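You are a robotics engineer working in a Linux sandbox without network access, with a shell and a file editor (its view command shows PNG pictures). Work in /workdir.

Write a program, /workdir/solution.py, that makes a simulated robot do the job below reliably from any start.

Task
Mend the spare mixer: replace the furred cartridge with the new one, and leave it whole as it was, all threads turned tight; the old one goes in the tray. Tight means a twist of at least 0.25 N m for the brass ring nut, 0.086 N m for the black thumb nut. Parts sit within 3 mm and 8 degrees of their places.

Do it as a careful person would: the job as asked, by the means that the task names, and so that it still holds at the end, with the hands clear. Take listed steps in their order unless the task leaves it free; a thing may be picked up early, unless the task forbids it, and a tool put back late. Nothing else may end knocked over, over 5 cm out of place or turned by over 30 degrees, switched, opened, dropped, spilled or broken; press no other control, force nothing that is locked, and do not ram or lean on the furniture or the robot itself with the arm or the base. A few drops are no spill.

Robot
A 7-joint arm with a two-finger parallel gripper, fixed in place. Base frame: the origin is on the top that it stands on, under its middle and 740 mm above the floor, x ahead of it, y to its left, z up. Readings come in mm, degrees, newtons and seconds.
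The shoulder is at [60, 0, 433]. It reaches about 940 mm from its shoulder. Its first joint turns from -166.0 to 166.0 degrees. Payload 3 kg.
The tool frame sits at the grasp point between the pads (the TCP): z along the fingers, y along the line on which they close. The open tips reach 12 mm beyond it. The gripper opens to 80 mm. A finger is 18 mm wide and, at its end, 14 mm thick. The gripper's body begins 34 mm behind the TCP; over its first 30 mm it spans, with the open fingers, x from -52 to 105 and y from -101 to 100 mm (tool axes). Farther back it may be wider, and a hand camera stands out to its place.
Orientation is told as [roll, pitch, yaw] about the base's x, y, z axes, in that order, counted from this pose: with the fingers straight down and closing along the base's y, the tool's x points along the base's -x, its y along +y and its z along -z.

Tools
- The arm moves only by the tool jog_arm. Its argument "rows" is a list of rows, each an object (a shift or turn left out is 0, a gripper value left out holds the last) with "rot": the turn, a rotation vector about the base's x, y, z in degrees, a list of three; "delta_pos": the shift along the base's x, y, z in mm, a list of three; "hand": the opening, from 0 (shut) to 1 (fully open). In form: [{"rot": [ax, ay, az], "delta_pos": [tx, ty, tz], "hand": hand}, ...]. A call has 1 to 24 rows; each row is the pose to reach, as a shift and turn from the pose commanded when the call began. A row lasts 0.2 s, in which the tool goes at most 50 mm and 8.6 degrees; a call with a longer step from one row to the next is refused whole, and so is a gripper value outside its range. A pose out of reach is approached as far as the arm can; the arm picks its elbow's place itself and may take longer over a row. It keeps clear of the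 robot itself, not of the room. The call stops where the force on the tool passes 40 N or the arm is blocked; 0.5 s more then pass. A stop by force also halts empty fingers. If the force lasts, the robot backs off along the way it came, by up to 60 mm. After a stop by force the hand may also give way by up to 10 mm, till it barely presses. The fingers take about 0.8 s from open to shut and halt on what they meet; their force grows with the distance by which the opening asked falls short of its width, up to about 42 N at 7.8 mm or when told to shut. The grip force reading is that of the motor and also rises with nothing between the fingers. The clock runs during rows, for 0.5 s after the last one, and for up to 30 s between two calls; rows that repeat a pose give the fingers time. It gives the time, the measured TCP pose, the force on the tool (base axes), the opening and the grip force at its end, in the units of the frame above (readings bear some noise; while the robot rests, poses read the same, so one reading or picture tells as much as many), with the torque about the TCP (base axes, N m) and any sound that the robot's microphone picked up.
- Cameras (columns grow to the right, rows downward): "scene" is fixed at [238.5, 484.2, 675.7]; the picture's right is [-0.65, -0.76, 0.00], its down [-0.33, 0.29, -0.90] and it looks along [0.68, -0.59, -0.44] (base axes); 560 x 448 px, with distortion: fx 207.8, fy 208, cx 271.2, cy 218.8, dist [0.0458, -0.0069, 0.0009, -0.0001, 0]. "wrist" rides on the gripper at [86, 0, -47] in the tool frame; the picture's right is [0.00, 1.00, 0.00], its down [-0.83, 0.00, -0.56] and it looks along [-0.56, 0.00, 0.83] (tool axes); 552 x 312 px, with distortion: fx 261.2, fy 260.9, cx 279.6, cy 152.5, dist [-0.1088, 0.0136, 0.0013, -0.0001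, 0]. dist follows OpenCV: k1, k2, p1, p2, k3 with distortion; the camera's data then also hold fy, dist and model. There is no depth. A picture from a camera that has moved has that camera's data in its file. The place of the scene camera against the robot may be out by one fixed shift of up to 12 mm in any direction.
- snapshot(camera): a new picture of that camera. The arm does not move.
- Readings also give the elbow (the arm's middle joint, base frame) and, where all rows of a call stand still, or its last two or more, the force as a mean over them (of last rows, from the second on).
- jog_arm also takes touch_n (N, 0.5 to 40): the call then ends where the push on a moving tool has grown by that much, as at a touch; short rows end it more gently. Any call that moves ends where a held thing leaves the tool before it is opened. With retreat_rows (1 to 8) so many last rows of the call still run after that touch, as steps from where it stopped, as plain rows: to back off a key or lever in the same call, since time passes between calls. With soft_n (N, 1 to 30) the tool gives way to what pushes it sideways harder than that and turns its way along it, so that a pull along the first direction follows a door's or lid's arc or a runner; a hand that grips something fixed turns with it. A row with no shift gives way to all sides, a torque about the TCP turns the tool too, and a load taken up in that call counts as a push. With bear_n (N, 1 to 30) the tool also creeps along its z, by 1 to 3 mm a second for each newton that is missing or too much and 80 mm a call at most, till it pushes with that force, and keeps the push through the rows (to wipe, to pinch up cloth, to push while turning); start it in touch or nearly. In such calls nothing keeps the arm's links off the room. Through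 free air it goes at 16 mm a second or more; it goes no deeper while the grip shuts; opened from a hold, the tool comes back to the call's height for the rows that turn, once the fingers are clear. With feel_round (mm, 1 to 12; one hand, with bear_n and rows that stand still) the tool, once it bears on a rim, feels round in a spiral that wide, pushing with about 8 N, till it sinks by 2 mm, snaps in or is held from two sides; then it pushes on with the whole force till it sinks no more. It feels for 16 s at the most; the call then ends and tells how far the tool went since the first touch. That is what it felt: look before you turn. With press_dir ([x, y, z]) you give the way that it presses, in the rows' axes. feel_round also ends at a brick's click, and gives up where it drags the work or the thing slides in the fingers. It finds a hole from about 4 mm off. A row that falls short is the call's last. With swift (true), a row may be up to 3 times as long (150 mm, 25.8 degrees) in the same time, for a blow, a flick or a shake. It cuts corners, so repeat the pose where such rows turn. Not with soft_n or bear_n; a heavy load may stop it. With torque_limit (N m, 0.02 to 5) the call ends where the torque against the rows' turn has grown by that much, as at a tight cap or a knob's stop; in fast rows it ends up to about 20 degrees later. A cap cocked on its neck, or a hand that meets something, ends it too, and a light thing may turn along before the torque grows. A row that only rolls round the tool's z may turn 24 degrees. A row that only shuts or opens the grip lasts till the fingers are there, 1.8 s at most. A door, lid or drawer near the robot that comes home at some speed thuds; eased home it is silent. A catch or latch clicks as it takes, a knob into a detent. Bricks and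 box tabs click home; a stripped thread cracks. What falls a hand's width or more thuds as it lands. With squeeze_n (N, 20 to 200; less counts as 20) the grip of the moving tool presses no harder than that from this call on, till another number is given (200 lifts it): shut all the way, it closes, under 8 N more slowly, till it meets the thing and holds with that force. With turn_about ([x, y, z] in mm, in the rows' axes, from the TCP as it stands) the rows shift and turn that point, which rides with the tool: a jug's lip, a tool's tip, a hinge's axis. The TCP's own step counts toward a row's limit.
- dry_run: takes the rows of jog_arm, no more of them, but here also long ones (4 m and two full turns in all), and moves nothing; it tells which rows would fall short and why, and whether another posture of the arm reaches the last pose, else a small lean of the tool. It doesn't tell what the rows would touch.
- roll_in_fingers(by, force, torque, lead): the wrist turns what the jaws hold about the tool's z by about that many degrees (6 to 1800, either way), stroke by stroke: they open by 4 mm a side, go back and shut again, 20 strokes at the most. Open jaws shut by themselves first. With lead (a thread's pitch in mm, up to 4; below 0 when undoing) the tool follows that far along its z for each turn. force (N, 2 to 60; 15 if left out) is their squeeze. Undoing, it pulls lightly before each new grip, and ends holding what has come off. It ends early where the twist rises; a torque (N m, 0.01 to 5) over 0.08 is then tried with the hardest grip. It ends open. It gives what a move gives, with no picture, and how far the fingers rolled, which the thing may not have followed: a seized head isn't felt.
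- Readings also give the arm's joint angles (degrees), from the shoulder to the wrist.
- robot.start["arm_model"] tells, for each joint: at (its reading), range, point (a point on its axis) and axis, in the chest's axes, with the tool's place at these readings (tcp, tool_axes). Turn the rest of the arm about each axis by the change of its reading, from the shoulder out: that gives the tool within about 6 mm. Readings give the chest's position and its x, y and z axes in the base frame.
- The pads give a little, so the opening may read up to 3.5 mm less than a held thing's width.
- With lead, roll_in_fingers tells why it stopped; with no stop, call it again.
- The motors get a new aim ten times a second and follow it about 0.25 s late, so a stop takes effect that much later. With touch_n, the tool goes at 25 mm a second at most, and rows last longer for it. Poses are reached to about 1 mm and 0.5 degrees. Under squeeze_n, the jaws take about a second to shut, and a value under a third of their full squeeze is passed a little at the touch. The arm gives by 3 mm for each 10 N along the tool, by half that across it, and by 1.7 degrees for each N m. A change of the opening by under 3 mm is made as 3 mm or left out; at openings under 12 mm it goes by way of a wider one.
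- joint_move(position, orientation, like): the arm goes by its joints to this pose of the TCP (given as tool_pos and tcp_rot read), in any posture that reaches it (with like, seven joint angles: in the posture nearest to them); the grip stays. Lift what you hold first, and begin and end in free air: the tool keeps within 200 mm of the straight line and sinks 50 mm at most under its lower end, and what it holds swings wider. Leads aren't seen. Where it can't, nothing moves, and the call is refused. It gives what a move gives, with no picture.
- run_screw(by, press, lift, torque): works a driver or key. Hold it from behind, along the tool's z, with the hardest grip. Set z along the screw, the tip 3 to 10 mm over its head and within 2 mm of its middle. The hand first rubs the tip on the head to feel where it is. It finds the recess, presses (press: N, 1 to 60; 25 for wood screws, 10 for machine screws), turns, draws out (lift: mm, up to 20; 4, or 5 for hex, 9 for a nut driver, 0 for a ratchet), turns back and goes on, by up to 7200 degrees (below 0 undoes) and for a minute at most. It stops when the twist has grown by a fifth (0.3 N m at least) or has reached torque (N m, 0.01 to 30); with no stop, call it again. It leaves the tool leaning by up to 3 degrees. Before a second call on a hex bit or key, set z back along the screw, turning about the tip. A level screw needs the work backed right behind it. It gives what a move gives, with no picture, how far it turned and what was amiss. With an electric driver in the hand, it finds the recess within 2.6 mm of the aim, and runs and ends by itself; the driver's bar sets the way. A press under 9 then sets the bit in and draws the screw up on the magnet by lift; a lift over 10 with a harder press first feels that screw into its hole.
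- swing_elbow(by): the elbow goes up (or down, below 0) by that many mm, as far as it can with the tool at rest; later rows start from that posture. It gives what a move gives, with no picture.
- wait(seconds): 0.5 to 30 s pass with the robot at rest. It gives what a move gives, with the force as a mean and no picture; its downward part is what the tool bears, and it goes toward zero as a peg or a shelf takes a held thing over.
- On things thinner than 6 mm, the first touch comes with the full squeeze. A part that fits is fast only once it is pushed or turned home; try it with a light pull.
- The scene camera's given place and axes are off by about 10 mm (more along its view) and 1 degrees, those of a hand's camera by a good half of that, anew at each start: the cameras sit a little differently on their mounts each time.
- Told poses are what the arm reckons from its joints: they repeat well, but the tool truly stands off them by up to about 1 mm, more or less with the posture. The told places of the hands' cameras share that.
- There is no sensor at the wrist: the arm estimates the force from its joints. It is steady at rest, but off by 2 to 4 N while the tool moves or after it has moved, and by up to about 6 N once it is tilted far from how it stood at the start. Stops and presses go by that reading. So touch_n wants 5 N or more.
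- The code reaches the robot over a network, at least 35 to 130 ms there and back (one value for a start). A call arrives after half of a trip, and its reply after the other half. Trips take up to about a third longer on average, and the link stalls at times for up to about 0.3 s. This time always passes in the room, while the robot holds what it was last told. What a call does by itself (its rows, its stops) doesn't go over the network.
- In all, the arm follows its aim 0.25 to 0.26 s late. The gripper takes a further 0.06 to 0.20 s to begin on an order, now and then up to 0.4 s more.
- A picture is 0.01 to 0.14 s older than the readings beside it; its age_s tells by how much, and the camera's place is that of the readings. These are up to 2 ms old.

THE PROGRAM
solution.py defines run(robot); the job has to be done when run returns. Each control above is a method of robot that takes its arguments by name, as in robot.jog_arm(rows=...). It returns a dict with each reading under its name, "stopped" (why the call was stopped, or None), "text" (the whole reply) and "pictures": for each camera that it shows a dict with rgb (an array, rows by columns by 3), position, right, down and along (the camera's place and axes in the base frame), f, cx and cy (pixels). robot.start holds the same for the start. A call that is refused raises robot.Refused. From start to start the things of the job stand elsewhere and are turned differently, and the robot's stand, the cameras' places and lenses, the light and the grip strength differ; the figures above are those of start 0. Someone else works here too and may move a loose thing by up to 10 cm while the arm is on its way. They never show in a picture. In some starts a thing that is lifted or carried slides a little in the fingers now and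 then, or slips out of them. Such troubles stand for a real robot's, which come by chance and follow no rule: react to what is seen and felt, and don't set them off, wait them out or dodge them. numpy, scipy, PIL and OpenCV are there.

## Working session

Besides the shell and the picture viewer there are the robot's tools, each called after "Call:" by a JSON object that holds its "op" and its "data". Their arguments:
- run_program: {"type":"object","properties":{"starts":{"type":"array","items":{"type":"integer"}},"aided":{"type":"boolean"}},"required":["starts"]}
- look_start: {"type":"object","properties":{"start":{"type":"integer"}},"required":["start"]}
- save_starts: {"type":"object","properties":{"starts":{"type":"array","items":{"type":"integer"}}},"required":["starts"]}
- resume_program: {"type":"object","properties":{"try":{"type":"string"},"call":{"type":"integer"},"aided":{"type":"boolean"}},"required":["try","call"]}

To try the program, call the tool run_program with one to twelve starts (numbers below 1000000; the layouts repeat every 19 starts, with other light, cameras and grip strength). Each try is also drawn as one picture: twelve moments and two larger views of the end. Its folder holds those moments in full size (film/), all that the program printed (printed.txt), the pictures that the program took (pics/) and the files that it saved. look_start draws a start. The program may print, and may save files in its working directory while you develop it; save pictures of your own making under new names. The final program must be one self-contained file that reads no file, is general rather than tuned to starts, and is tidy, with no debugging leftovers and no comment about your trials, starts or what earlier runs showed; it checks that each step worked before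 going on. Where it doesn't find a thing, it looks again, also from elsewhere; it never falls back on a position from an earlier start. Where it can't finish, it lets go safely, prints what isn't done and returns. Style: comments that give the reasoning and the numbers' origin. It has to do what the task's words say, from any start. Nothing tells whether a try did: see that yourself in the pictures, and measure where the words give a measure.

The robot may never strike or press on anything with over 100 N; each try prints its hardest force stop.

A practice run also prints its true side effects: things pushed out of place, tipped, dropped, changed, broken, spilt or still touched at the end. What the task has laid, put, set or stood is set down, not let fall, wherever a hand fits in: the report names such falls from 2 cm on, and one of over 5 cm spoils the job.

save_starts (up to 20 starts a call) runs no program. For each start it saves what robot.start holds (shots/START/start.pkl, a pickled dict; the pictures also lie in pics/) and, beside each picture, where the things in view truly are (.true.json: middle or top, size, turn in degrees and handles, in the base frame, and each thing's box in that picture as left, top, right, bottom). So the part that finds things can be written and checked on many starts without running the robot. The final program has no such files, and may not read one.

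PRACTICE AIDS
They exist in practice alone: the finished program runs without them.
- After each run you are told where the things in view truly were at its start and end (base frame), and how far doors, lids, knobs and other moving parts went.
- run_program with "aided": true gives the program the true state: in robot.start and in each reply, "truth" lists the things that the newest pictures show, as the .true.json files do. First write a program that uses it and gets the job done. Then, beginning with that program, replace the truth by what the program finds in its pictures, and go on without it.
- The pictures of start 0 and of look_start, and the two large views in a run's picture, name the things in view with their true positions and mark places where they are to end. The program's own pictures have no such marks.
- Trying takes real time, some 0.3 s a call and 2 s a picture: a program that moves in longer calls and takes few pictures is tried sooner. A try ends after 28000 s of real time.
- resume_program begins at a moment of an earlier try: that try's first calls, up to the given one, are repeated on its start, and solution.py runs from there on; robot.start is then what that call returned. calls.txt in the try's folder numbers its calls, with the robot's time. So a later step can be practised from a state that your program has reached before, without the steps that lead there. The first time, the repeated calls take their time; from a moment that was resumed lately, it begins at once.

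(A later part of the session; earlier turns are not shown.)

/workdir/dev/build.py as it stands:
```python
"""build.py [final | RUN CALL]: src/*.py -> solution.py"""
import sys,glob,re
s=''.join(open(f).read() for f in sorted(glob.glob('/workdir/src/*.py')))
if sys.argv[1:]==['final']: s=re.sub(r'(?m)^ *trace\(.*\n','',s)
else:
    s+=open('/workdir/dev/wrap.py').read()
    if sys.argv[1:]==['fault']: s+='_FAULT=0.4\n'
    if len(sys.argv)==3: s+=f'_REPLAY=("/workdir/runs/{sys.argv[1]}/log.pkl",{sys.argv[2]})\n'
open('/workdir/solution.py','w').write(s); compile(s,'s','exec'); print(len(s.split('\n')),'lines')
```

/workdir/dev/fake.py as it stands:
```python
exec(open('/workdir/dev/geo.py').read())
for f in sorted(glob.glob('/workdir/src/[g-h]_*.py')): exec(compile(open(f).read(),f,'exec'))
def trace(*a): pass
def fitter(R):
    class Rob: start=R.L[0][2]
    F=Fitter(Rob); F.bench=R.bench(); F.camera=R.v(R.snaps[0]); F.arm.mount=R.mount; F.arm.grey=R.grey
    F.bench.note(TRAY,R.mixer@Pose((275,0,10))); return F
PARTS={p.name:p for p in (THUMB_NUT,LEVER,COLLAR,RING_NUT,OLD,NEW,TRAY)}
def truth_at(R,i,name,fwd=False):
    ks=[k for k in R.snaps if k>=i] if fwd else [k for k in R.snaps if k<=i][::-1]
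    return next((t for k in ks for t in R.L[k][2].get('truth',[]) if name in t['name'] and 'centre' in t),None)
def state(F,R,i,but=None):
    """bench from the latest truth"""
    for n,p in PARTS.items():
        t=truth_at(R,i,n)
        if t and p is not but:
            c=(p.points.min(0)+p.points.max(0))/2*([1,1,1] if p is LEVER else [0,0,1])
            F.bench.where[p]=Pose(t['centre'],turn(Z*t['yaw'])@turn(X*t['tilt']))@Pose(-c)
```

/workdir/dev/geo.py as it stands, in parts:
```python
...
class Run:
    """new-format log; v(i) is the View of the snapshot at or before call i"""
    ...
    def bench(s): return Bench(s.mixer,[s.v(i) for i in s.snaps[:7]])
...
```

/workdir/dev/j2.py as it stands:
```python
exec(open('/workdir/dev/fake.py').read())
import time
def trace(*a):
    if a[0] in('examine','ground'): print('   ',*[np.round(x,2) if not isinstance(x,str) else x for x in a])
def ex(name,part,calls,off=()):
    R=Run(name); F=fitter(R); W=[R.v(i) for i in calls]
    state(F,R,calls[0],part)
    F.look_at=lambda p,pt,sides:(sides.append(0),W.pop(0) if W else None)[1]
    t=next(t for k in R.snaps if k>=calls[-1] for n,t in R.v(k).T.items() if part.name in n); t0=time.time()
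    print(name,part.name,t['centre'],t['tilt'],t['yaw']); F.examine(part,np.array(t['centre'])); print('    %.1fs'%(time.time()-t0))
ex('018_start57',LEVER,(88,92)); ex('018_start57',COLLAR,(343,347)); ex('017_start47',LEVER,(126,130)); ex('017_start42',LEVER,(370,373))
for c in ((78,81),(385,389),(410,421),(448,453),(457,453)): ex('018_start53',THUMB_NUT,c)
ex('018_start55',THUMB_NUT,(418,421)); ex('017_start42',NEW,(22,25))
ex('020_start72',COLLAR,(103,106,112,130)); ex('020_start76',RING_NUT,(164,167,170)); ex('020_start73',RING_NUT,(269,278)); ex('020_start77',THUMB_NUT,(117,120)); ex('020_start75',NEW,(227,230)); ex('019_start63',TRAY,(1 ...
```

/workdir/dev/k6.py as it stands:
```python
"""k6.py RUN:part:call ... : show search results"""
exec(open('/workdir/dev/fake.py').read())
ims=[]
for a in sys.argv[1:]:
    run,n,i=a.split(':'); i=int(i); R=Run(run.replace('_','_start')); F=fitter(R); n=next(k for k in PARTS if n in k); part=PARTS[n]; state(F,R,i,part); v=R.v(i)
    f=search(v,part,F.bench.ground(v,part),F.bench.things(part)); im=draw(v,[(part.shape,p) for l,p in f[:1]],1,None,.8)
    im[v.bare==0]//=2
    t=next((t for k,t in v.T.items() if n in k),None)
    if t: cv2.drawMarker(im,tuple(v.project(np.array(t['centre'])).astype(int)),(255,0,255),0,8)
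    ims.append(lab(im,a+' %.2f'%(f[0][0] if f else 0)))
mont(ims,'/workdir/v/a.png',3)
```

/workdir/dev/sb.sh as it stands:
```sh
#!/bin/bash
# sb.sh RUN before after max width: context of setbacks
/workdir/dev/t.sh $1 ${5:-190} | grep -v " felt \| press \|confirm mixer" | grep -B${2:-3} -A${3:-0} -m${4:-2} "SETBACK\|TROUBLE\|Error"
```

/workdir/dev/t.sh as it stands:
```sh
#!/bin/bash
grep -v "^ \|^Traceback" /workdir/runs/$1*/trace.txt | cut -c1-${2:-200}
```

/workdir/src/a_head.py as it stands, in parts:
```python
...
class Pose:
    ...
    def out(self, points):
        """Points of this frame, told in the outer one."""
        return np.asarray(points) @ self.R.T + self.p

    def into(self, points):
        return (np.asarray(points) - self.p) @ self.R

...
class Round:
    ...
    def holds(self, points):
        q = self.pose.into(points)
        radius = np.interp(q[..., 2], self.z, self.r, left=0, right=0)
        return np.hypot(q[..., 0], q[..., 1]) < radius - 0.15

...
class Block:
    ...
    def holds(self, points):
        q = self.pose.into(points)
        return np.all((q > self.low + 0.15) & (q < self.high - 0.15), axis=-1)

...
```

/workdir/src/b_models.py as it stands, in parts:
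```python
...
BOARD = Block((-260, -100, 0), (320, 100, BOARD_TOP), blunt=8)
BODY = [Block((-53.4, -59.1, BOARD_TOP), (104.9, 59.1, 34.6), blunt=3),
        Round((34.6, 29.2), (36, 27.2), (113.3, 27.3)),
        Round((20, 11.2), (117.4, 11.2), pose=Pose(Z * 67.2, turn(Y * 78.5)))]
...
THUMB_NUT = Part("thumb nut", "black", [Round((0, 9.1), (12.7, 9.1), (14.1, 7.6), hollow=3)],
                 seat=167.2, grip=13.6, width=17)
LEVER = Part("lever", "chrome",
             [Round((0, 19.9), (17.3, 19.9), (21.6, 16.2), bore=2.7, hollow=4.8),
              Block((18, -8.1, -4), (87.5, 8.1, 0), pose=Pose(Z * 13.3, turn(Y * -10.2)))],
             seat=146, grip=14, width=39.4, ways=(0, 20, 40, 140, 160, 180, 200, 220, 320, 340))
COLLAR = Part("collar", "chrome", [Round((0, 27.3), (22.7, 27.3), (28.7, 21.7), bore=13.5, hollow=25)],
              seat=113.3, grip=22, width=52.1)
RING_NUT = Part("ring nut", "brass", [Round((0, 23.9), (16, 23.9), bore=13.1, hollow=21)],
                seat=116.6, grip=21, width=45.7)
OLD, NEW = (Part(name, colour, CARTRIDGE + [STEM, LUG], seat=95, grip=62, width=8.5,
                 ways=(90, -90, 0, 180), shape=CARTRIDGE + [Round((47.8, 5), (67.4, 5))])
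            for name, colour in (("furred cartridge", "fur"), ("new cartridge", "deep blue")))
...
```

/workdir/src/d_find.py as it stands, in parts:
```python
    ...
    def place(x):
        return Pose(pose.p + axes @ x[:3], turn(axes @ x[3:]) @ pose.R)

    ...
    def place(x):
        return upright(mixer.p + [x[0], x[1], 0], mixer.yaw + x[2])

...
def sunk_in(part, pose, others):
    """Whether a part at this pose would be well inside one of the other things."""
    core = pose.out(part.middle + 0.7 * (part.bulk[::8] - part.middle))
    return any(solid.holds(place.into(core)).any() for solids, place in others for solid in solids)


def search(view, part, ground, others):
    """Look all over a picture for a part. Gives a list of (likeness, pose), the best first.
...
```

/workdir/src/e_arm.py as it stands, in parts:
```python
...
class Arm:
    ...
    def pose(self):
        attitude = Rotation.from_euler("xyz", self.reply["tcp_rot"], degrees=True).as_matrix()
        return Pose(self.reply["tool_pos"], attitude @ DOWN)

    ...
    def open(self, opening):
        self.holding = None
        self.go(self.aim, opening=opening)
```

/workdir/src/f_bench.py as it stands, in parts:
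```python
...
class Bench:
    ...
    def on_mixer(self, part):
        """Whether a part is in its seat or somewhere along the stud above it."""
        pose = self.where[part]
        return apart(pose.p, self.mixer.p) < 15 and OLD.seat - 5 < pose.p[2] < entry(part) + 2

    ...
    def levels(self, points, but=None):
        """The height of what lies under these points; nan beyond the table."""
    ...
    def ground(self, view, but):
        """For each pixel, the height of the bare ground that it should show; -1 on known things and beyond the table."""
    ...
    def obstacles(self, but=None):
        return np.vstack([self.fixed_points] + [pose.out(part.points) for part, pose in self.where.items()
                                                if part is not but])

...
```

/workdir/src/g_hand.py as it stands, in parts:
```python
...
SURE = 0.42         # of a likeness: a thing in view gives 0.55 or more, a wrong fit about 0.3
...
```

```bash
cd /workdir && cp -r src old/src_021pre && python - <<'E'
import sys; sys.path.insert(0,'/workdir/dev'); from ed import ed
ed('d','''    core = pose.out(part.middle + 0.7 * (part.bulk[::8] - part.middle))
    return any(solid.holds(place.into(core)).any() for solids, place in others for solid in solids)
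''','''    points = pose.out(part.bulk[::4])
    return np.any([solid.holds(place.into(points)) for solids, place in others for solid in solids], axis=0).mean() > 0.1
''')
ed('g','''        trace("ground", score, free, pose.tilt)
        return rest if score > min(free, max(0.5, free - 0.25)) and not sunk_in(part, rest, others) else pose
''','''        needed = max(0.5, free - 0.2) if part is LEVER or self.bench.props_up(part, pose) else SURE
        trace("ground", score, free, needed, pose.tilt)
        return rest if score > min(free, needed) and not sunk_in(part, rest, others) else pose
''')
ed('f','''    def carrying_way(''','''    def props_up(self, part, pose):
        """Whether a ledge or another thing is near enough for a part at this pose to lean on it."""
        points = pose.out(part.points)
        return np.ptp(self.levels(points, part)) != 0 or cdist(points, self.obstacles(part)).min() < 10

    def carrying_way(''')
ed('a','from scipy.spatial.transform','from scipy.spatial.distance import cdist\nfrom scipy.spatial.transform')
E
time python dev/j2.py 2>&1 | cut -c1-150
```

```text
018_start57 lever [251.0, 152.0, 16.0] 179 -176.0
    ground 0.82 0.87 0.67 179.5
    examine lever [0.9] [280.5  155.17  28.8 ] 180.0 -175.79
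    ground 0.28 0.76 0.56 179.7
    examine lever [0.87 0.78] [285.4  153.97  32.4 ] 179.7 -176.26
    12.4s
018_start57 collar [405.0, 534.0, 14.0] 180 -7.0
    ground 0.49 0.83 0.42 172.52
    examine collar [0.51] [404.01 534.7   28.7 ] 180.0 0.32
    ground 0.55 0.81 0.42 166.14
    examine collar [0.52 0.55] [404.25 534.74  28.7 ] 180.0 0.88
    4.3s
017_start47 lever [15.0, 399.0, 15.0] 0 76.0
    ground 0.63 0.76 0.56 170.01
    examine lever [0.65] [  7.97 368.37  28.8 ] 180.0 75.88
    ground 0.64 0.7 0.5 0.99
    examine lever [0.75 0.72] [  7.73 367.68  -0.  ] 0.0 76.23
    11.0s
017_start42 lever [105.0, 588.0, 15.0] 0 90.0
    ground 0.87 0.92 0.72 1.5
    examine lever [0.9] [104.06 554.6   -0.  ] 0.0 90.05
    ground 0.71 0.81 0.61 1.43
    examine lever [0.9  0.78] [103.34 555.14  -0.  ] 0.0 89.21
    11.4s
018_start53 thumb nut [363.0, -192.0, 9.0] 86 -32.0
    ground 0.71 0.71 0.42 89.46
    examine thumb nut [0.73] [ 358.6  -197.69    9.1 ] 90.0 -34.37
    ground 0.72 0.79 0.42 87.21
    examine thumb nut [0.75 0.76] [ 358.54 -197.44    9.1 ] 90.0 -36.05
    3.6s
018_start53 thumb nut [405.0, -55.0, 17.0] 0 119.0
    ground 0.77 0.79 0.42 1.69
    examine thumb nut [0.77] [405.15 -55.06  10.  ] 0.0 -0.01
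    ground 0.75 0.84 0.42 2.39
    examine thumb nut [0.77 0.82] [404.86 -54.73  10.  ] 0.0 -0.0
    3.8s
018_start53 thumb nut [438.0, -2.0, 17.0] 0 -145.0
    ground 0.79 0.77 0.42 0.28
    examine thumb nut [0.79] [438.51  -0.54  10.  ] 0.0 -0.0
    ground 0.72 0.71 0.42 1.26
    examine thumb nut [0.79 0.91] [438.62  -1.3   10.  ] 0.0 -0.02
    4.0s
018_start53 thumb nut [586.0, 246.0, 19.0] 86 -39.0
    ground 0.48 0.56 0.42 141.21
    examine thumb nut [0.48] [583.93 245.4   24.1 ] 180.0 58.65
    ground 0.45 0.61 0.42 99.08
    examine thumb nut [0.48 0.47] [580.72 249.13  19.1 ] 90.0 -126.63
    5.3s
018_start53 thumb nut [586.0, 246.0, 19.0] 86 -39.0
    ground 0.7 0.78 0.42 88.19
    examine thumb nut [0.74] [591.37 242.19  19.1 ] 90.0 -128.65
    ground 0.48 0.62 0.42 85.69
    examine thumb nut [0.74 0.48] [591.4  242.09  19.1 ] 90.0 51.08
    4.0s
018_start55 thumb nut [317.0, 233.0, 17.0] 0 149.0
    ground 0.72 0.6 0.42 141.7
    examine thumb nut [0.72] [316.39 233.66  24.1 ] 180.0 -25.89
    ground 0.65 0.77 0.42 0.68
    examine thumb nut [0.86 0.71] [316.66 233.34  10.  ] 0.0 -0.02
    3.7s
017_start42 new cartridge [397.0, 558.0, 19.0] 90 -89.0
    ground 0.66 0.68 0.5 90.41
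    examine new cartridge [0.65] [354.49 558.28  17.3 ] 90.0 91.38
    ground 0.52 0.6 0.5 92.0
    examine new cartridge [0.47 0.7 ] [356.86 557.94  17.3 ] 90.0 91.65
    14.5s
020_start72 collar [443.0, -7.0, 36.0] 126 -130.0
    ground 0.43 0.45 0.42 90.17
    examine collar [0.45] [577.92 -18.71  27.3 ] 90.0 -130.06
    ground 0.34 0.59 0.5 132.0
    examine collar [0.44 0.4 ] [448.08 -16.59  47.48] 132.0 118.48
    ground 0.49 0.56 0.5 173.62
    examine collar [0.46 0.68 0.56] [444.28  -7.53  38.63] 173.62 -0.03
    11.0s
020_start76 ring nut [405.0, 94.0, 30.0] 36 72.0
    1.9s
020_start73 ring nut [187.0, 413.0, 43.0] 0 167.0
    ground 0.41 0.49 0.5 140.53
    examine ring nut [0.51] [182.48 407.66  59.38] 140.53 59.97
    ground 0.91 0.52 0.5 38.89
    examine ring nut [1.   0.85] [186.17 413.67  34.6 ] 0.0 -0.54
    3.7s
020_start77 thumb nut [256.0, 519.0, 42.0] 0 124.0
    ground 0.51 0.45 0.5 90.03
    examine thumb nut [0.57] [249.99 522.8   43.7 ] 90.0 -130.46
    ground 0.53 0.59 0.5 0.31
    examine thumb nut [0.64 0.66] [256.01 518.34  34.6 ] 0.0 0.0
    6.2s
020_start75 new cartridge [343.0, 548.0, 75.0] 0 130.0
    ground 0.76 0.76 0.56 0.08
    examine new cartridge [0.71] [344.92 547.67  34.6 ] 0.0 0.0
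    ground 0.72 0.77 0.57 0.15
    examine new cartridge [0.71 0.86] [344.4  548.07  34.6 ] 0.0 0.0
    16.3s
019_start63 tray [340.0, 745.0, 24.0] 0 90.0
    ground 0.97 0.96 0.42 0.54
    examine tray [0.97] [339.88 743.59  10.  ] 0.0 -89.87
    ground 0.85 0.8 0.42 1.39
    examine tray [0.97 0.89] [339.8 743.4  10. ] 0.0 -89.98
    3.5s
real	2m30.684s
user	2m43.025s
sys	0m1.110s
```

```bash
cd /workdir && python dev/k6.py 020_76:ring:164 020_76:ring:167 020_76:ring:170 020_72:collar:103 020_72:collar:106 020_72:collar:112
```

```text
(no output)
```

View /workdir/v/a.png

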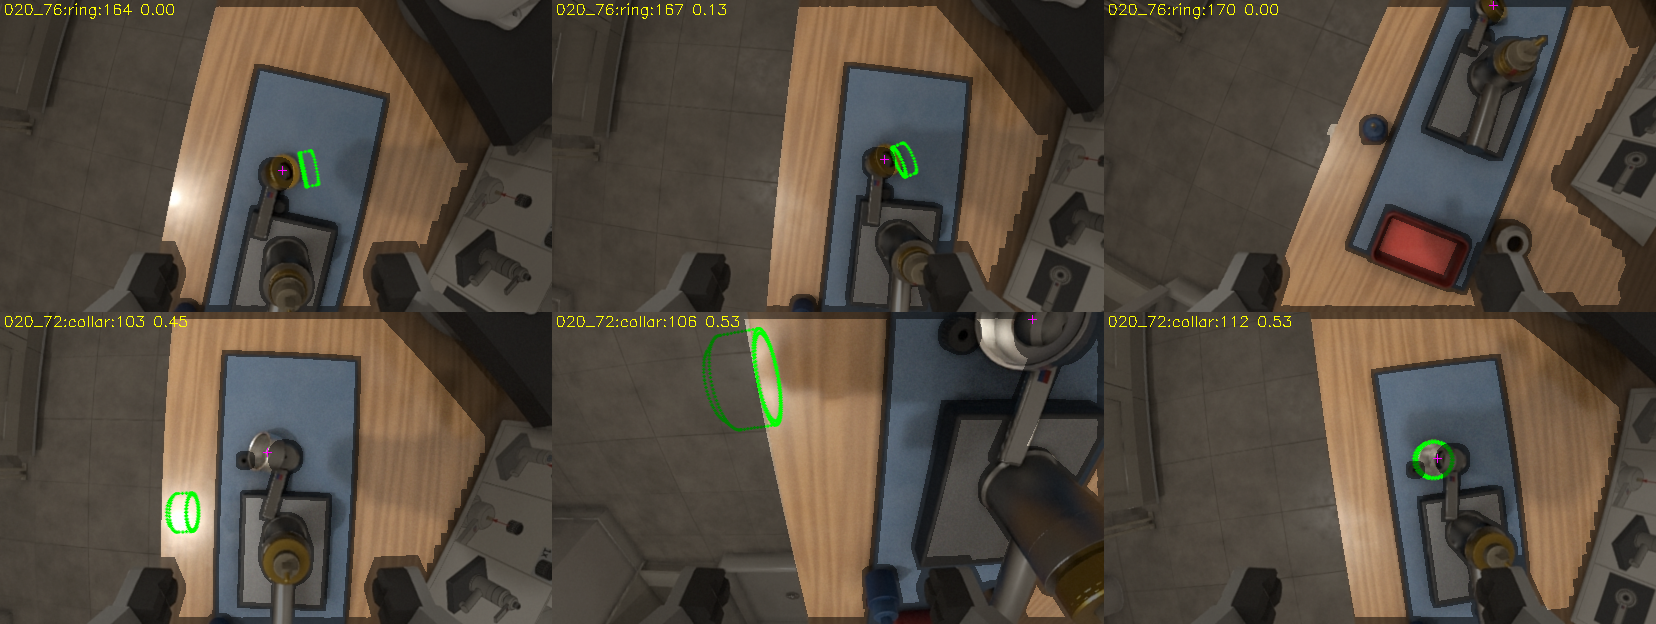

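```bash
cd /workdir && python - <<'E'
import sys; sys.path.insert(0,'/workdir/dev'); from ed import ed
ed('f','''        things = self.things(but) + [([BOARD], self.board)]
''','''        things = self.things(but) + [([BOARD], self.board)]
        if but.colour not in ("chrome", "black"):       # these can't be mistaken for it, and it may lie on them
            things = [(solids, pose) for solids, pose in things
                      if solids not in (LEVER.solids, COLLAR.solids, THUMB_NUT.solids) or pose.p[2] > OLD.seat]
''')
E
sed -i 's/^ex(.018_start57.,LEVER/if len(sys.argv)<2: &/; s/^for c in ((78,81)/for c in () if len(sys.argv)>1 else ((78,81)/; s/^ex(.018_start55/if len(sys.argv)<2: &/' dev/j2.py; python dev/j2.py x 2>&1 | cut -c1-150 | head -24; python dev/build.py
```

```text
020_start72 collar [443.0, -7.0, 36.0] 126 -130.0
    ground 0.43 0.45 0.42 90.17
    examine collar [0.45] [577.92 -18.71  27.3 ] 90.0 -130.06
    ground 0.34 0.59 0.5 132.0
    examine collar [0.44 0.4 ] [448.08 -16.59  47.48] 132.0 118.48
    ground 0.49 0.56 0.5 173.62
    examine collar [0.46 0.68 0.56] [444.28  -7.53  38.63] 173.62 -0.03
    10.6s
020_start76 ring nut [405.0, 94.0, 30.0] 36 72.0
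    1.9s
020_start73 ring nut [187.0, 413.0, 43.0] 0 167.0
    ground 0.41 0.49 0.5 140.53
    examine ring nut [0.51] [182.48 407.66  59.38] 140.53 59.97
    ground 0.91 0.52 0.5 38.89
    examine ring nut [1.   0.85] [186.17 413.67  34.6 ] 0.0 -0.54
    3.8s
020_start77 thumb nut [256.0, 519.0, 42.0] 0 124.0
    ground 0.51 0.45 0.5 90.03
    examine thumb nut [0.57] [249.99 522.8   43.7 ] 90.0 -130.46
    ground 0.53 0.59 0.5 0.31
    examine thumb nut [0.64 0.66] [256.01 518.34  34.6 ] 0.0 0.0
    5.8s
020_start75 new cartridge [343.0, 548.0, 75.0] 0 130.0
    ground 0.76 0.76 0.56 0.08
1866 lines
```

```bash
cd /workdir && python dev/k6.py 020_76:ring:164 020_76:ring:167 && python - <<'E'
exec(open('/workdir/dev/fake.py').read())
R=Run('020_start76'); F=fitter(R); state(F,R,164,RING_NUT)
for p,q in F.bench.where.items(): print(p.name,q.p.round(),round(q.tilt),round(q.yaw))
for i in (164,167):
    v=R.v(i); g=F.bench.ground(v,RING_NUT); o=F.bench.things(RING_NUT)
    import copy
    sk=sunk_in
    sunk_in=lambda *a:False
    f=search(v,RING_NUT,g,o); sunk_in=sk
    print([(round(l,2),p.p.round(),round(p.tilt),sk(RING_NUT,p,o)) for l,p in f[:5]])
E
```

```text
mixer [467. 198.   0.] 0 45
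furred cartridge [467. 199.  95.] 0 45
ring nut [467. 198. 117.] 0 45
collar [523. 446.  -0.] 0 105
lever [416.  93.  16.] 5 43
thumb nut [436. 134.  10.] 0 104
tray [661. 393.  10.] 0 45
new cartridge [655. 203.   0.] 0 30
[(0.92, array([412.,  95.,  22.]), 35, np.True_), (0.85, array([406.,  96.,  10.]), 0, np.True_), (0.67, array([434.,  97.,  34.]), 90, np.True_), (0.61, array([402.,  95.,  37.]), 141, np.True_), (0.59, array([405.,  96.,  26.]), 180, np.True_)]
[(0.93, array([411.,  95.,  22.]), 35, np.True_), (0.64, array([404.,  96.,  10.]), 0, np.True_), (0.59, array([437.,  94.,  34.]), 89, np.True_), (0.59, array([401.,  95.,  37.]), 141, np.True_), (0.51, array([404.,  96.,  26.]), 180, np.True_)]
```

View /workdir/v/a.png

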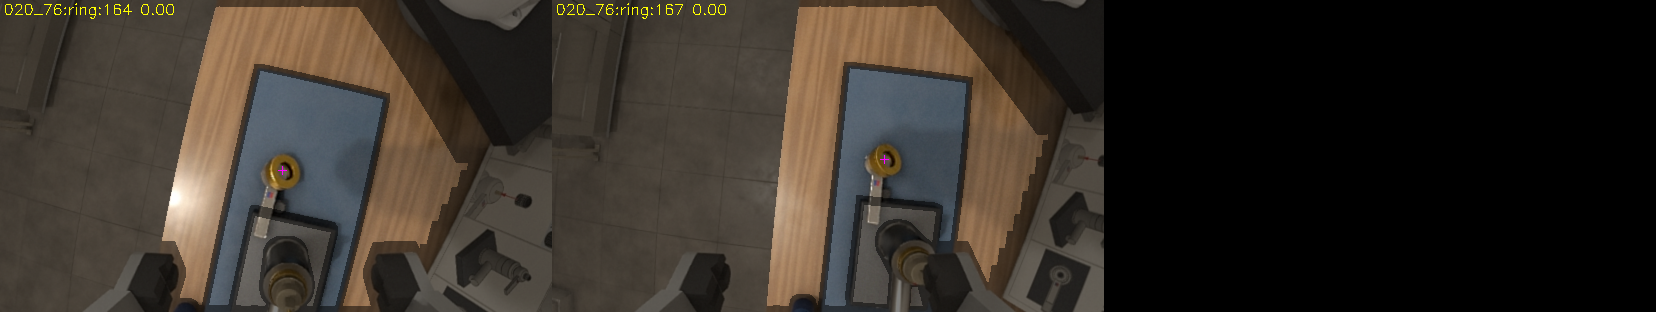

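```bash
cd /workdir && python - <<'E'
import sys; sys.path.insert(0,'/workdir/dev'); from ed import ed
ed('f','''        if but.colour not in ("chrome", "black"):       # these can't be mistaken for it, and it may lie on them
            things = [(solids, pose) for solids, pose in things
                      if solids not in (LEVER.solids, COLLAR.solids, THUMB_NUT.solids) or pose.p[2] > OLD.seat]
''','','''    def things(self, but=None):
        """The (solids, pose) that may hide something in a picture."""
        return self.fixed + [(part.solids, pose) for part, pose in self.where.items() if part is not but]
''','''    def things(self, but=None):
        """The (solids, pose) that may hide a part or be taken for it. A coloured part may lie on a small grey one."""
        return self.fixed + [(part.solids, pose) for part, pose in self.where.items() if part is not but
                             and (but in GREY or part not in GREY or self.on_mixer(part))]
''')
ed('b','''WHOLE = BODY + [solid for part in (COLLAR, LEVER, THUMB_NUT) for''','''GREY = COLLAR, LEVER, THUMB_NUT
WHOLE = BODY + [solid for part in GREY for''')
E
python dev/j2.py x 2>&1 | cut -c1-150 | sed -n 9,14p; python dev/build.py
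```

```text
020_start76 ring nut [405.0, 94.0, 30.0] 36 72.0
    ground 0.72 0.9 0.7 34.99
    examine ring nut [0.68] [406.58  94.9   10.  ] 0.0 -1.52
    ground 0.66 0.87 0.67 35.33
    examine ring nut [0.91 0.92] [411.13  95.24  20.92] 35.33 -2.24
    3.1s
1865 lines
```

Call:
{"op": "run_program", "data": {"starts": [80,81,82,83,84,85,86,87,88,89,90,91], "aided": true}}

```text
start 80: the program ran to its end; ended at 716 s after 422 calls; force stops 0; side effects: none; picture: runs/021_start80/film.png
truly, at the start (base frame, mm): new cartridge middle [397.0, 558.0, 19.0], turned -89.0 degrees; chrome tap lever middle [240.0, 403.0, 161.0], turned 90.0 degrees; chrome collar middle [240.0, 370.0, 127.0], turned 90.0 degrees; black thumb nut middle [240.0, 370.0, 174.0], turned 90.0 degrees; tray top [240.0, 645.0, 14.0], turned 90.0 degrees; spare mixer middle [240.0, 401.0, 67.0], turned 90.0 degrees; tap parts board middle [240.0, 400.0, 5.0], turned 90.0 degrees
truly, at the end (base frame, mm): chrome tap lever middle [241.0, 404.0, 161.0], turned 87.0 degrees; chrome collar middle [240.0, 370.0, 127.0], turned 91.0 degrees; black thumb nut middle [240.0, 370.0, 174.0], turned -173.0 degrees; furred cartridge middle [234.0, 646.0, 54.0], turned 90.0 degrees; tray top [240.0, 645.0, 14.0], turned 90.0 degrees; spare mixer middle [240.0, 401.0, 67.0], turned 90.0 degrees; tap parts board middle [240.0, 400.0, 5.0], turned 90.0 degrees; tray middle [240.0, 645.0, 24.0], turned 90.0 degrees
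Setback: the ring nut isn't where it was.
The mixer is mended.
422 716s END cpu 50.00

start 81: the program ran to its end; ended at 704 s after 413 calls; force stops 0; side effects: none; picture: runs/021_start81/film.png
truly, at the start (base frame, mm): new cartridge middle [244.0, 440.0, 50.0], turned 68.0 degrees; chrome tap lever middle [340.0, 453.0, 161.0], turned 90.0 degrees; chrome collar middle [340.0, 420.0, 127.0], turned 90.0 degrees; black thumb nut middle [340.0, 420.0, 174.0], turned 90.0 degrees; tray top [340.0, 695.0, 14.0], turned 90.0 degrees; tap leaflet middle [-20.0, 458.0, 133.0], turned 72.0 degrees
truly, at the end (base frame, mm): chrome tap lever middle [339.0, 454.0, 161.0], turned 91.0 degrees; chrome collar middle [340.0, 420.0, 127.0], turned 90.0 degrees; black thumb nut middle [340.0, 420.0, 174.0], turned -147.0 degrees; furred cartridge middle [340.0, 697.0, 54.0], turned 90.0 degrees; tray top [340.0, 695.0, 14.0], turned 90.0 degrees; spare mixer middle [340.0, 452.0, 67.0], turned 90.0 degrees; tap parts board middle [340.0, 450.0, 5.0], turned 90.0 degrees; tray middle [340.0, 695.0, 24.0], turned 90.0 degrees; tap leaflet middle [-20.0, 458.0, 133.0], turned 72.0 degrees
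The mixer is mended.
413 704s END cpu 56.41

start 82: the program ran to its end; ended at 669 s after 419 calls; force stops 0; side effects: none; picture: runs/021_start82/film.png
truly, at the start (base frame, mm): new cartridge middle [345.0, 637.0, 50.0], turned 27.0 degrees; chrome tap lever middle [340.0, 503.0, 161.0], turned 90.0 degrees; chrome collar middle [340.0, 470.0, 127.0], turned 90.0 degrees; black thumb nut middle [340.0, 470.0, 174.0], turned 90.0 degrees; tray top [340.0, 745.0, 14.0], turned 90.0 degrees; tap leaflet middle [65.0, 443.0, 133.0], turned 94.0 degrees; spare mixer middle [340.0, 501.0, 67.0], turned 90.0 degrees; tap parts board middle [340.0, 500.0, 5.0], turned 90.0 degrees
truly, at the end (base frame, mm): chrome tap lever middle [339.0, 504.0, 161.0], turned 90.0 degrees; chrome collar middle [339.0, 470.0, 127.0], turned 151.0 degrees; black thumb nut middle [339.0, 470.0, 174.0], turned -150.0 degrees; furred cartridge middle [317.0, 740.0, 54.0], turned 90.0 degrees; tray top [340.0, 745.0, 14.0], turned 90.0 degrees; spare mixer middle [339.0, 501.0, 67.0], turned 90.0 degrees; tap parts board middle [340.0, 500.0, 5.0], turned 90.0 degrees; tap leaflet middle [65.0, 443.0, 133.0], turned 94.0 degrees; tray middle [340.0, 745.0, 24.0], turned 90.0 degrees
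Setback: the collar isn't where it was.
The mixer is mended.
419 669s END cpu 32.29

start 83: the program ran to its end; ended at 697 s after 428 calls; force stops 0; side effects: none; picture: runs/021_start83/film.png
truly, at the start (base frame, mm): new cartridge middle [252.0, 637.0, 50.0], turned 29.0 degrees; chrome tap lever middle [190.0, 503.0, 161.0], turned 90.0 degrees; chrome collar middle [190.0, 470.0, 127.0], turned 90.0 degrees; black thumb nut middle [190.0, 470.0, 174.0], turned 90.0 degrees
truly, at the end (base frame, mm): chrome tap lever middle [189.0, 504.0, 161.0], turned 91.0 degrees; chrome collar middle [190.0, 470.0, 127.0], turned 91.0 degrees; black thumb nut middle [190.0, 470.0, 174.0], turned -174.0 degrees; furred cartridge middle [192.0, 746.0, 54.0], turned 91.0 degrees; tray top [190.0, 745.0, 14.0], turned 90.0 degrees; spare mixer middle [190.0, 501.0, 67.0], turned 90.0 degrees; tap parts board middle [190.0, 500.0, 5.0], turned 90.0 degrees; tray middle [190.0, 745.0, 24.0], turned 90.0 degrees
The mixer is mended.
428 697s END cpu 46.51

start 84: the program ran to its end; ended at 676 s after 413 calls; force stops 0; side effects: none; picture: runs/021_start84/film.png
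truly, at the start (base frame, mm): new cartridge middle [471.0, 541.0, 40.0], turned 86.0 degrees; chrome tap lever middle [340.0, 453.0, 161.0], turned 90.0 degrees; chrome collar middle [340.0, 420.0, 127.0], turned 90.0 degrees; black thumb nut middle [340.0, 420.0, 174.0], turned 90.0 degrees; tray top [340.0, 695.0, 14.0], turned 90.0 degrees; spare mixer middle [340.0, 451.0, 67.0], turned 90.0 degrees; tap parts board middle [340.0, 450.0, 5.0], turned 90.0 degrees
truly, at the end (base frame, mm): chrome tap lever middle [339.0, 454.0, 161.0], turned 92.0 degrees; chrome collar middle [340.0, 420.0, 127.0], turned 90.0 degrees; black thumb nut middle [340.0, 420.0, 174.0], turned -144.0 degrees; furred cartridge middle [342.0, 696.0, 54.0], turned 90.0 degrees; tray top [340.0, 695.0, 14.0], turned 90.0 degrees; spare mixer middle [340.0, 451.0, 67.0], turned 90.0 degrees; tap parts board middle [340.0, 450.0, 5.0], turned 90.0 degrees; tray middle [340.0, 695.0, 24.0], turned 90.0 degrees; tap leaflet middle [1.0, 563.0, 133.0], turned 82.0 degrees
Setback: the ring nut isn't where it was.
The mixer is mended.
413 676s END cpu 36.61

start 85: the program ran to its end; ended at 676 s after 393 calls; force stops 0; side effects: none; picture: runs/021_start85/film.png
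truly, at the start (base frame, mm): new cartridge middle [137.0, 584.0, 50.0], turned -155.0 degrees; chrome tap lever middle [140.0, 453.0, 161.0], turned 90.0 degrees; chrome collar middle [140.0, 420.0, 127.0], turned 90.0 degrees; black thumb nut middle [140.0, 420.0, 174.0], turned 90.0 degrees; tray top [140.0, 695.0, 14.0], turned 90.0 degrees; spare mixer middle [140.0, 451.0, 67.0], turned 90.0 degrees; tap leaflet middle [-243.0, 429.0, 133.0], turned 75.0 degrees
truly, at the end (base frame, mm): chrome tap lever middle [139.0, 454.0, 161.0], turned 90.0 degrees; chrome collar middle [139.0, 420.0, 127.0], turned 89.0 degrees; black thumb nut middle [139.0, 420.0, 174.0], turned 129.0 degrees; furred cartridge middle [140.0, 696.0, 54.0], turned 90.0 degrees; tray top [140.0, 695.0, 14.0], turned 90.0 degrees; spare mixer middle [139.0, 451.0, 67.0], turned 90.0 degrees; tap parts board middle [140.0, 450.0, 5.0], turned 90.0 degrees; tray middle [140.0, 695.0, 24.0], turned 90.0 degrees; tap leaflet middle [-243.0, 429.0, 133.0], turned 75.0 degrees
The mixer is mended.
393 676s END cpu 47.45

start 86: the program ran to its end; ended at 757 s after 432 calls; force stops 1, the hardest at 40 N; side effects: none; picture: runs/021_start86/film.png
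truly, at the start (base frame, mm): new cartridge middle [722.0, 277.0, 40.0], turned 62.0 degrees; chrome tap lever middle [490.0, 222.0, 161.0], turned 45.0 degrees; chrome collar middle [467.0, 198.0, 127.0], turned 45.0 degrees; black thumb nut middle [467.0, 198.0, 174.0], turned 45.0 degrees; tray top [661.0, 393.0, 14.0], turned 45.0 degrees; spare mixer middle [489.0, 220.0, 67.0], turned 45.0 degrees; tap leaflet middle [258.0, 314.0, 133.0], turned 54.0 degrees; tap parts board middle [488.0, 219.0, 5.0], turned 45.0 degrees
truly, at the end (base frame, mm): chrome tap lever middle [490.0, 222.0, 161.0], turned 45.0 degrees; chrome collar middle [466.0, 198.0, 127.0], turned 45.0 degrees; black thumb nut middle [466.0, 198.0, 174.0], turned 143.0 degrees; furred cartridge middle [660.0, 393.0, 54.0], turned 45.0 degrees; tray top [661.0, 393.0, 14.0], turned 45.0 degrees; spare mixer middle [488.0, 220.0, 67.0], turned 45.0 degrees; tap parts board middle [488.0, 219.0, 5.0], turned 45.0 degrees; tap leaflet middle [258.0, 314.0, 133.0], turned 54.0 degrees; tray middle [661.0, 393.0, 24.0], turned 45.0 degrees
Setback: the lever has slipped out of the fingers.
Setback: the new cartridge has slipped out of the fingers.
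The mixer is mended.
432 757s END cpu 58.62

start 87: the program ran to its end; ended at 758 s after 444 calls; force stops 0; side effects: none; picture: runs/021_start87/film.png
truly, at the start (base frame, mm): new cartridge middle [510.0, 317.0, 50.0], turned 62.0 degrees; chrome tap lever middle [349.0, 292.0, 161.0], turned 45.0 degrees; chrome collar middle [325.0, 269.0, 127.0], turned 45.0 degrees; black thumb nut middle [325.0, 269.0, 174.0], turned 45.0 degrees; tray top [520.0, 463.0, 14.0], turned 45.0 degrees; tap leaflet middle [60.0, 449.0, 133.0], turned 44.0 degrees; spare mixer middle [347.0, 291.0, 67.0], turned 45.0 degrees
truly, at the end (base frame, mm): chrome tap lever middle [351.0, 292.0, 161.0], turned 45.0 degrees; chrome collar middle [326.0, 268.0, 127.0], turned 45.0 degrees; black thumb nut middle [326.0, 268.0, 174.0], turned 138.0 degrees; furred cartridge middle [521.0, 463.0, 54.0], turned 45.0 degrees; tray top [520.0, 463.0, 14.0], turned 45.0 degrees; spare mixer middle [349.0, 290.0, 67.0], turned 45.0 degrees; tap parts board middle [347.0, 290.0, 5.0], turned 45.0 degrees; tap leaflet middle [60.0, 449.0, 133.0], turned 44.0 degrees; tray middle [520.0, 463.0, 24.0], turned 45.0 degrees
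The mixer is mended.
444 758s END cpu 49.96

start 88: the program ran to its end; ended at 772 s after 445 calls; force stops 0; side effects: none; picture: runs/021_start88/film.png
truly, at the start (base frame, mm): new cartridge middle [439.0, 595.0, 16.0], turned 86.0 degrees; chrome tap lever middle [290.0, 453.0, 161.0], turned 90.0 degrees; chrome collar middle [290.0, 420.0, 127.0], turned 90.0 degrees; black thumb nut middle [290.0, 420.0, 174.0], turned 90.0 degrees; tray top [310.0, 694.0, 14.0], turned -23.0 degrees; tap leaflet middle [-105.0, 557.0, 133.0], turned 89.0 degrees
truly, at the end (base frame, mm): chrome tap lever middle [290.0, 454.0, 161.0], turned 91.0 degrees; chrome collar middle [290.0, 420.0, 127.0], turned 90.0 degrees; black thumb nut middle [290.0, 420.0, 174.0], turned -149.0 degrees; furred cartridge middle [309.0, 695.0, 54.0], turned 90.0 degrees; tray top [310.0, 694.0, 14.0], turned -23.0 degrees; spare mixer middle [290.0, 451.0, 67.0], turned 90.0 degrees; tap parts board middle [290.0, 450.0, 5.0], turned 90.0 degrees; tray middle [310.0, 694.0, 24.0], turned -23.0 degrees
Setback: the new cartridge has slipped out of the fingers.
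The mixer is mended.
445 772s END cpu 55.14

start 89: the program ran to its end; ended at 951 s after 510 calls; force stops 0; side effects: none; picture: runs/021_start89/film.png
truly, at the start (base frame, mm): new cartridge middle [571.0, 394.0, 40.0], turned -156.0 degrees; chrome tap lever middle [349.0, 363.0, 161.0], turned 45.0 degrees; chrome collar middle [325.0, 339.0, 127.0], turned 45.0 degrees; black thumb nut middle [325.0, 339.0, 174.0], turned 45.0 degrees; tray top [520.0, 534.0, 14.0], turned 45.0 degrees; spare mixer middle [347.0, 362.0, 67.0], turned 45.0 degrees; tap leaflet middle [192.0, 702.0, 133.0], turned 62.0 degrees; tap parts board middle [346.0, 361.0, 5.0], turned 45.0 degrees; tray middle [520.0, 534.0, 24.0], turned 45.0 degrees
truly, at the end (base frame, mm): chrome tap lever middle [350.0, 363.0, 161.0], turned 44.0 degrees; chrome collar middle [325.0, 340.0, 127.0], turned 46.0 degrees; black thumb nut middle [325.0, 340.0, 174.0], turned 84.0 degrees; furred cartridge middle [518.0, 535.0, 54.0], turned 45.0 degrees; tray top [520.0, 534.0, 14.0], turned 45.0 degrees; spare mixer middle [348.0, 362.0, 67.0], turned 45.0 degrees; tap parts board middle [346.0, 361.0, 5.0], turned 45.0 degrees; tray middle [520.0, 534.0, 24.0], turned 45.0 degrees
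Setback: the ring nut doesn't get tight.
The mixer is mended.
510 951s END cpu 37.92

start 90: the program ran to its end; ended at 892 s after 489 calls; force stops 0; side effects: none; picture: runs/021_start90/film.png
truly, at the start (base frame, mm): new cartridge middle [681.0, 216.0, 50.0], turned 105.0 degrees; chrome tap lever middle [526.0, 186.0, 161.0], turned 45.0 degrees; chrome collar middle [502.0, 163.0, 127.0], turned 45.0 degrees; black thumb nut middle [502.0, 163.0, 174.0], turned 45.0 degrees; tray top [696.0, 357.0, 14.0], turned 45.0 degrees; spare mixer middle [524.0, 185.0, 67.0], turned 45.0 degrees
truly, at the end (base frame, mm): new cartridge middle [504.0, 164.0, 135.0], turned 45.0 degrees; chrome tap lever middle [526.0, 187.0, 160.0], turned 46.0 degrees; chrome collar middle [502.0, 163.0, 127.0], turned 95.0 degrees; black thumb nut middle [383.0, -43.0, 19.0], turned -44.0 degrees; spare mixer middle [524.0, 185.0, 67.0], turned 45.0 degrees; tap parts board middle [523.0, 184.0, 5.0], turned 45.0 degrees
Setback: the thumb nut has slipped out of the fingers.
Setback: the collar has slipped out of the fingers.
Setback: the hand was stopped on its way.
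Setback: the hand was stopped on its way.
Setback: the hand was stopped on its way.
Setback: the hand was stopped on its way.
Setback: the hand was stopped on its way.
Setback: the hand was stopped on its way.
Stopped, since 6 tries with the thumb nut have failed. Not done: thumb nut fitted
489 892s END cpu 85.68

start 91: the program ran to its end; ended at 690 s after 400 calls; force stops 0; side effects: none; picture: runs/021_start91/film.png
truly, at the start (base frame, mm): new cartridge middle [678.0, 136.0, 50.0], turned -9.0 degrees; chrome tap lever middle [526.0, 116.0, 161.0], turned 45.0 degrees; chrome collar middle [502.0, 92.0, 127.0], turned 45.0 degrees; black thumb nut middle [502.0, 92.0, 174.0], turned 45.0 degrees; tray top [696.0, 287.0, 14.0], turned 45.0 degrees; spare mixer middle [524.0, 114.0, 67.0], turned 45.0 degrees; tap parts board middle [523.0, 113.0, 5.0], turned 45.0 degrees
truly, at the end (base frame, mm): chrome tap lever middle [526.0, 116.0, 161.0], turned 46.0 degrees; chrome collar middle [502.0, 92.0, 127.0], turned 45.0 degrees; black thumb nut middle [502.0, 92.0, 174.0], turned 163.0 degrees; furred cartridge middle [694.0, 289.0, 54.0], turned 45.0 degrees; tray top [697.0, 286.0, 14.0], turned 45.0 degrees; spare mixer middle [524.0, 114.0, 67.0], turned 45.0 degrees; tap parts board middle [523.0, 113.0, 5.0], turned 45.0 degrees; tray middle [697.0, 286.0, 24.0], turned 45.0 degrees; tap leaflet middle [288.0, 371.0, 133.0], turned 21.0 degrees
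The mixer is mended.
400 690s END cpu 43.74
```

```bash
cd /workdir; dev/t.sh 021_start90 210 | grep -v " felt \| press \|confirm mixer" | tail -32
```

```text
451 835s sight thumb nut ((0.74 [380.1 -0.45 17.5] 90.20) (0.67 [388.8 5.85 25.3] 140.27) (0.63 [384.3 2.39 9.4] 0.05))
451 835s ground 0.64 0.67 0.42 90.30
451 835s examine thumb nut [0.75 0.59 0.70] [380.8 1.05 19.1] 90.00 -60.09
451 835s hole 1 0.56 0.10
451 835s pick thumb nut [386.9 4.54 24.9 -4.99 8.67 209.9] 17
454 842s confirm thumb nut 0.63 0.46 [-0.44 -0.33 0.00] 0.00
456 843s confirm thumb nut 0.62 0.45 [-0.23 -0.11 0.00] 0.00
462 851s grip thumb nut 17.00 [0.08 -0.11 0.12 -0.05 0.09 -0.01]
463 852s put thumb nut [367.3 48.9 25.5 14.1 -14.2 44.9] 17.92
465 860s !! jog_arm ft_torque: [-0.07, -0.1, 0.15] | out of reach, approached as far as the arm can: row 5 (row 5: joint 6 at its end (1 is at the shoulder); short by 4.0 mm and 5.0 degrees)
465 860s SETBACK the hand was stopped on its way
466 860s hold thumb nut 0.48 0.66 free 0.76 [3.13 -0.11 -0.42] 32.15 True
466 860s put thumb nut [379.8 -2.01 26.6 15.5 -15.6 44.9] 23.87
467 862s !! jog_arm ft_torque: [-0.25, 0.04, 0.03] | out of reach, approached as far as the arm can: row 3 (row 3: joint 6 at its end (1 is at the shoulder); short by 12.0 mm and 4.0 degrees)
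467 862s SETBACK the hand was stopped on its way
468 862s hold thumb nut 0.75 -0.05 free 0.75 [-0.23 0.21 0.16] 2.54 False
468 862s put thumb nut [379.7 -44.4 26.6 15.5 -15.6 44.9] 27.65
470 865s REFUSED joint_move it found no way there; nothing moved
472 866s hold thumb nut 0.66 -0.04 free 0.68 [3.49 0.09 -3.09] 0.86 False
473 872s down thumb nut [-0.18 -0.47 -0.60 0.13 -0.16 0.19] 1.50 [373.7 -50.9 22.4]
478 881s !! jog_arm ft_torque: [-0.29, 0.14, 0.11] | out of reach, approached as far as the arm can: row 10 (row 10: joint 6, 7 at its end (1 is at the shoulder); short by 3.0 mm and 3.0 degrees)
478 881s SETBACK the hand was stopped on its way
480 883s !! jog_arm ft_torque: [-0.4, 0.07, 0.28] | out of reach, approached as far as the arm can: row 1 (row 1: joint 6, 7 at its end (1 is at the shoulder); short by 8.0 mm and 0.0 degrees)
482 885s !! jog_arm ft_torque: [-0.39, 0.17, 0.15] | out of reach, approached as far as the arm can: row 3 (row 3: joint 6, 7 at its end (1 is at the shoulder); short by 3.0 mm and 7.0 degrees)
482 885s SETBACK the hand was stopped on its way
484 887s !! jog_arm ft_torque: [-0.24, 0.09, 0.07] | out of reach, approached as far as the arm can: row 2 (row 2: joint 6, 7 at its end (1 is at the shoulder); short by 6.0 mm and 1.0 degrees)
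484 887s SETBACK the hand was stopped on its way
486 889s !! jog_arm ft_torque: [-0.08, -0.14, 0.06] | out of reach, approached as far as the arm can: row 2 (row 2: joint 6, 7 at its end (1 is at the shoulder); short by 8.0 mm and 1.0 degrees)
486 889s SETBACK the hand was stopped on its way
486 889s TROUBLE 6 tries with the thumb nut have failed
488 891s !! jog_arm ft_torque: [-0.11, 0.12, 0.3] | out of reach, approached as far as the arm can: row 1 (row 1: joint 6, 7 at its end (1 is at the shoulder); short by 8.0 mm and 0.0 degrees)
489 892s END cpu 85.68
```

```bash
cd /workdir && dev/sb.sh 021_start89 8 14 1 230; echo; dev/t.sh 021_start86 260 | grep -B4 -A2 "!!.*stopped"
```

```text
211 376s seated new cartridge (0.59 0.57) [0.53 0.42 -0.27] 0.42 2.39
211 376s pick ring nut [487.9 417.6 31.0 0.00 0.00 45.2] 45.70
214 381s confirm ring nut 0.91 0.70 [0.09 0.27 0.00] -0.00
216 382s confirm ring nut 0.91 0.73 [-0.44 -0.21 0.00] -0.00
222 390s grip ring nut 46.40 [0.04 0.49 -0.00 -0.00 0.42 -0.01]
229 403s hold ring nut 0.83 1.06 free 0.91 [0.26 0.00 -0.89] 1.04 False
235 416s lower ring nut (0 0 0) 121.50 (1.30 -0.20 1.50) [0.19 0.33 0.32 0.12 -0.16 -0.42]
237 420s pull -0.10 0.00 -9.50
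263 532s SETBACK the ring nut doesn't get tight
272 540s seated ring nut (0.90 0.81) [-0.06 0.20 -0.25] 0.33 -0.00
281 556s grip ring nut 45.50 [0.67 -0.25 0.60 -0.45 -0.03 0.48]
293 582s pull 0.20 0.00 -8.40
300 594s pull 0.10 0.10 -8.10
307 606s pull 0.40 3.10 -1.60
310 612s put ring nut [487.8 418.5 31.4 -0.00 0.00 45.7] 18.82
313 620s hold ring nut 0.81 1.60 free 0.94 [-0.69 0.11 -0.77] 3.64 False
314 626s down ring nut [0.65 0.34 -0.16 0.22 -0.35 0.49] 5.30 [488.1 418.2 10.0]
318 630s confirm ring nut 0.91 0.71 [0.40 0.79 0.00] -0.00
320 631s sight ring nut ((0.84 [488.9 419.4 8.99] 0.16) (0.58 [480.4 410.9 33.9] 142.13) (0.53 [489.0 419.5 24.3] 178.81))
320 631s ground 0.78 0.85 0.42 0.26
320 631s examine ring nut [0.79] [488.6 419.1 10.0] 0.00 0.01
323 637s sight ring nut ((0.81 [490.3 417.3 6.31] 0.13) (0.80 [490.8 416.8 5.40] 0.87) (0.56 [479.3 428.6 34.9] 141.64))
323 637s ground 0.64 0.74 0.42 2.13

73 152s confirm mixer 0.62 0.60 [-0.74 0.04 0.00] 0.25
79 159s grip lever 39.50 [0.43 -0.10 -0.20 0.21 0.21 -0.30]
79 159s felt 44.70 -0.48 [-0.00 -0.25 0.00] q3 1.00 39.50
81 163s put lever [363.9 74.4 23.9 0.00 -0.00 134.7] 38.34
82 169s !! jog_arm ft_torque: [0.11, -0.18, 0.2] | heard: thud | stopped in row 20: the held thing left the tool; the commanded pose is now the measured one
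82 169s SETBACK the lever has slipped out of the fingers
89 177s sight lever ((0.87 [380.7 94.1 10.2] 0.47) (0.47 [385.4 88.7 36.4] 175.79) (0.42 [387.6 87.5 18.0] 17.81))
--
177 346s pick new cartridge [721.1 275.4 62.0 0.00 0.00 60.0] 8.50
180 351s confirm new cartridge 0.83 0.76 [-0.09 -0.02 -0.00] 0.00
182 352s confirm new cartridge 0.84 0.78 [-0.25 -0.17 -0.00] 0.00
188 360s grip new cartridge 8.80 [-0.09 0.15 0.10 0.27 0.07 -0.05]
190 365s !! jog_arm ft_torque: [0.17, 0.1, 0.05] | stopped in row 11: the held thing left the tool; the commanded pose is now the measured one
190 365s SETBACK the new cartridge has slipped out of the fingers
196 372s sight new cartridge ((0.74 [623.6 183.6 -1.11] 0.35) (0.61 [619.0 179.0 4.18] 0.78) (0.56 [608.6 168.4 30.2] 110.35))
--
272 495s felt -48.90 -0.43 [-0.30 -0.15 0.00] q3 -41.30 46.20
276 501s felt 190.80 -0.03 [-0.32 -0.12 0.00] q3 1.50 45.10
277 505s felt -48.90 -0.52 [-0.35 -0.13 0.00] q3 -41.30 46.20
281 510s felt 91.00 0.10 [-0.29 -0.16 0.00] q3 -17.00 45.10
282 523s !! roll_in_fingers ft_torque: [0.31, 0.19, -0.07] | fingers rolled: 1.0 | strokes: 2 | stopped: the twist at the wrist rose to the torque asked for
287 529s confirm mixer 0.64 0.70 [-0.61 0.05 0.00] -0.14
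290 533s confirm mixer 0.65 0.63 [-0.67 0.87 -0.00] 0.05
--
323 582s hold collar 0.94 0.58 free 0.94 [0.02 0.22 -0.23] 1.03 False
329 593s hold collar 0.88 -6.04 free 0.95 [0.64 0.19 6.47] 1.48 False
329 593s lower collar (-0.70 0 0) 114.77 (0.60 -1.20 2.40) [-0.23 0.06 1.00 0.21 0.21 -0.02]
334 601s press 154.40 147.00 (-5.40 -4.10 20.50) None
335 602s !! jog_arm ft_torque: [0.14, 0.07, 0.18] | heard: snap | stopped in row 2: the force on the tool passed its limit at 40 N (the readings are from after the stop); the commanded pose is now the measured one
340 609s confirm mixer 0.65 0.63 [-0.84 1.07 0.00] 0.17
343 613s confirm mixer 0.62 0.69 [-0.86 0.30 0.00] -0.37
--
411 718s felt -49.70 -0.39 [-0.34 -0.12 0.00] q3 -37.70 17.00
415 725s felt 190.90 -0.02 [-0.34 -0.13 0.00] q3 3.10 16.60
416 728s felt -49.00 -0.46 [-0.33 -0.12 0.00] q3 -37.80 17.00
420 733s felt 90.90 0.40 [-0.42 -0.10 0.00] q3 -12.90 16.80
421 744s !! roll_in_fingers ft_torque: [0.29, -0.09, -0.02] | fingers rolled: 1.0 | strokes: 2 | stopped: the twist at the wrist rose to the torque asked for
426 750s confirm mixer 0.59 0.73 [-0.83 -0.09 -0.00] -0.26
430 755s confirm mixer 0.59 0.69 [-0.85 0.70 -0.00] 0.38
```

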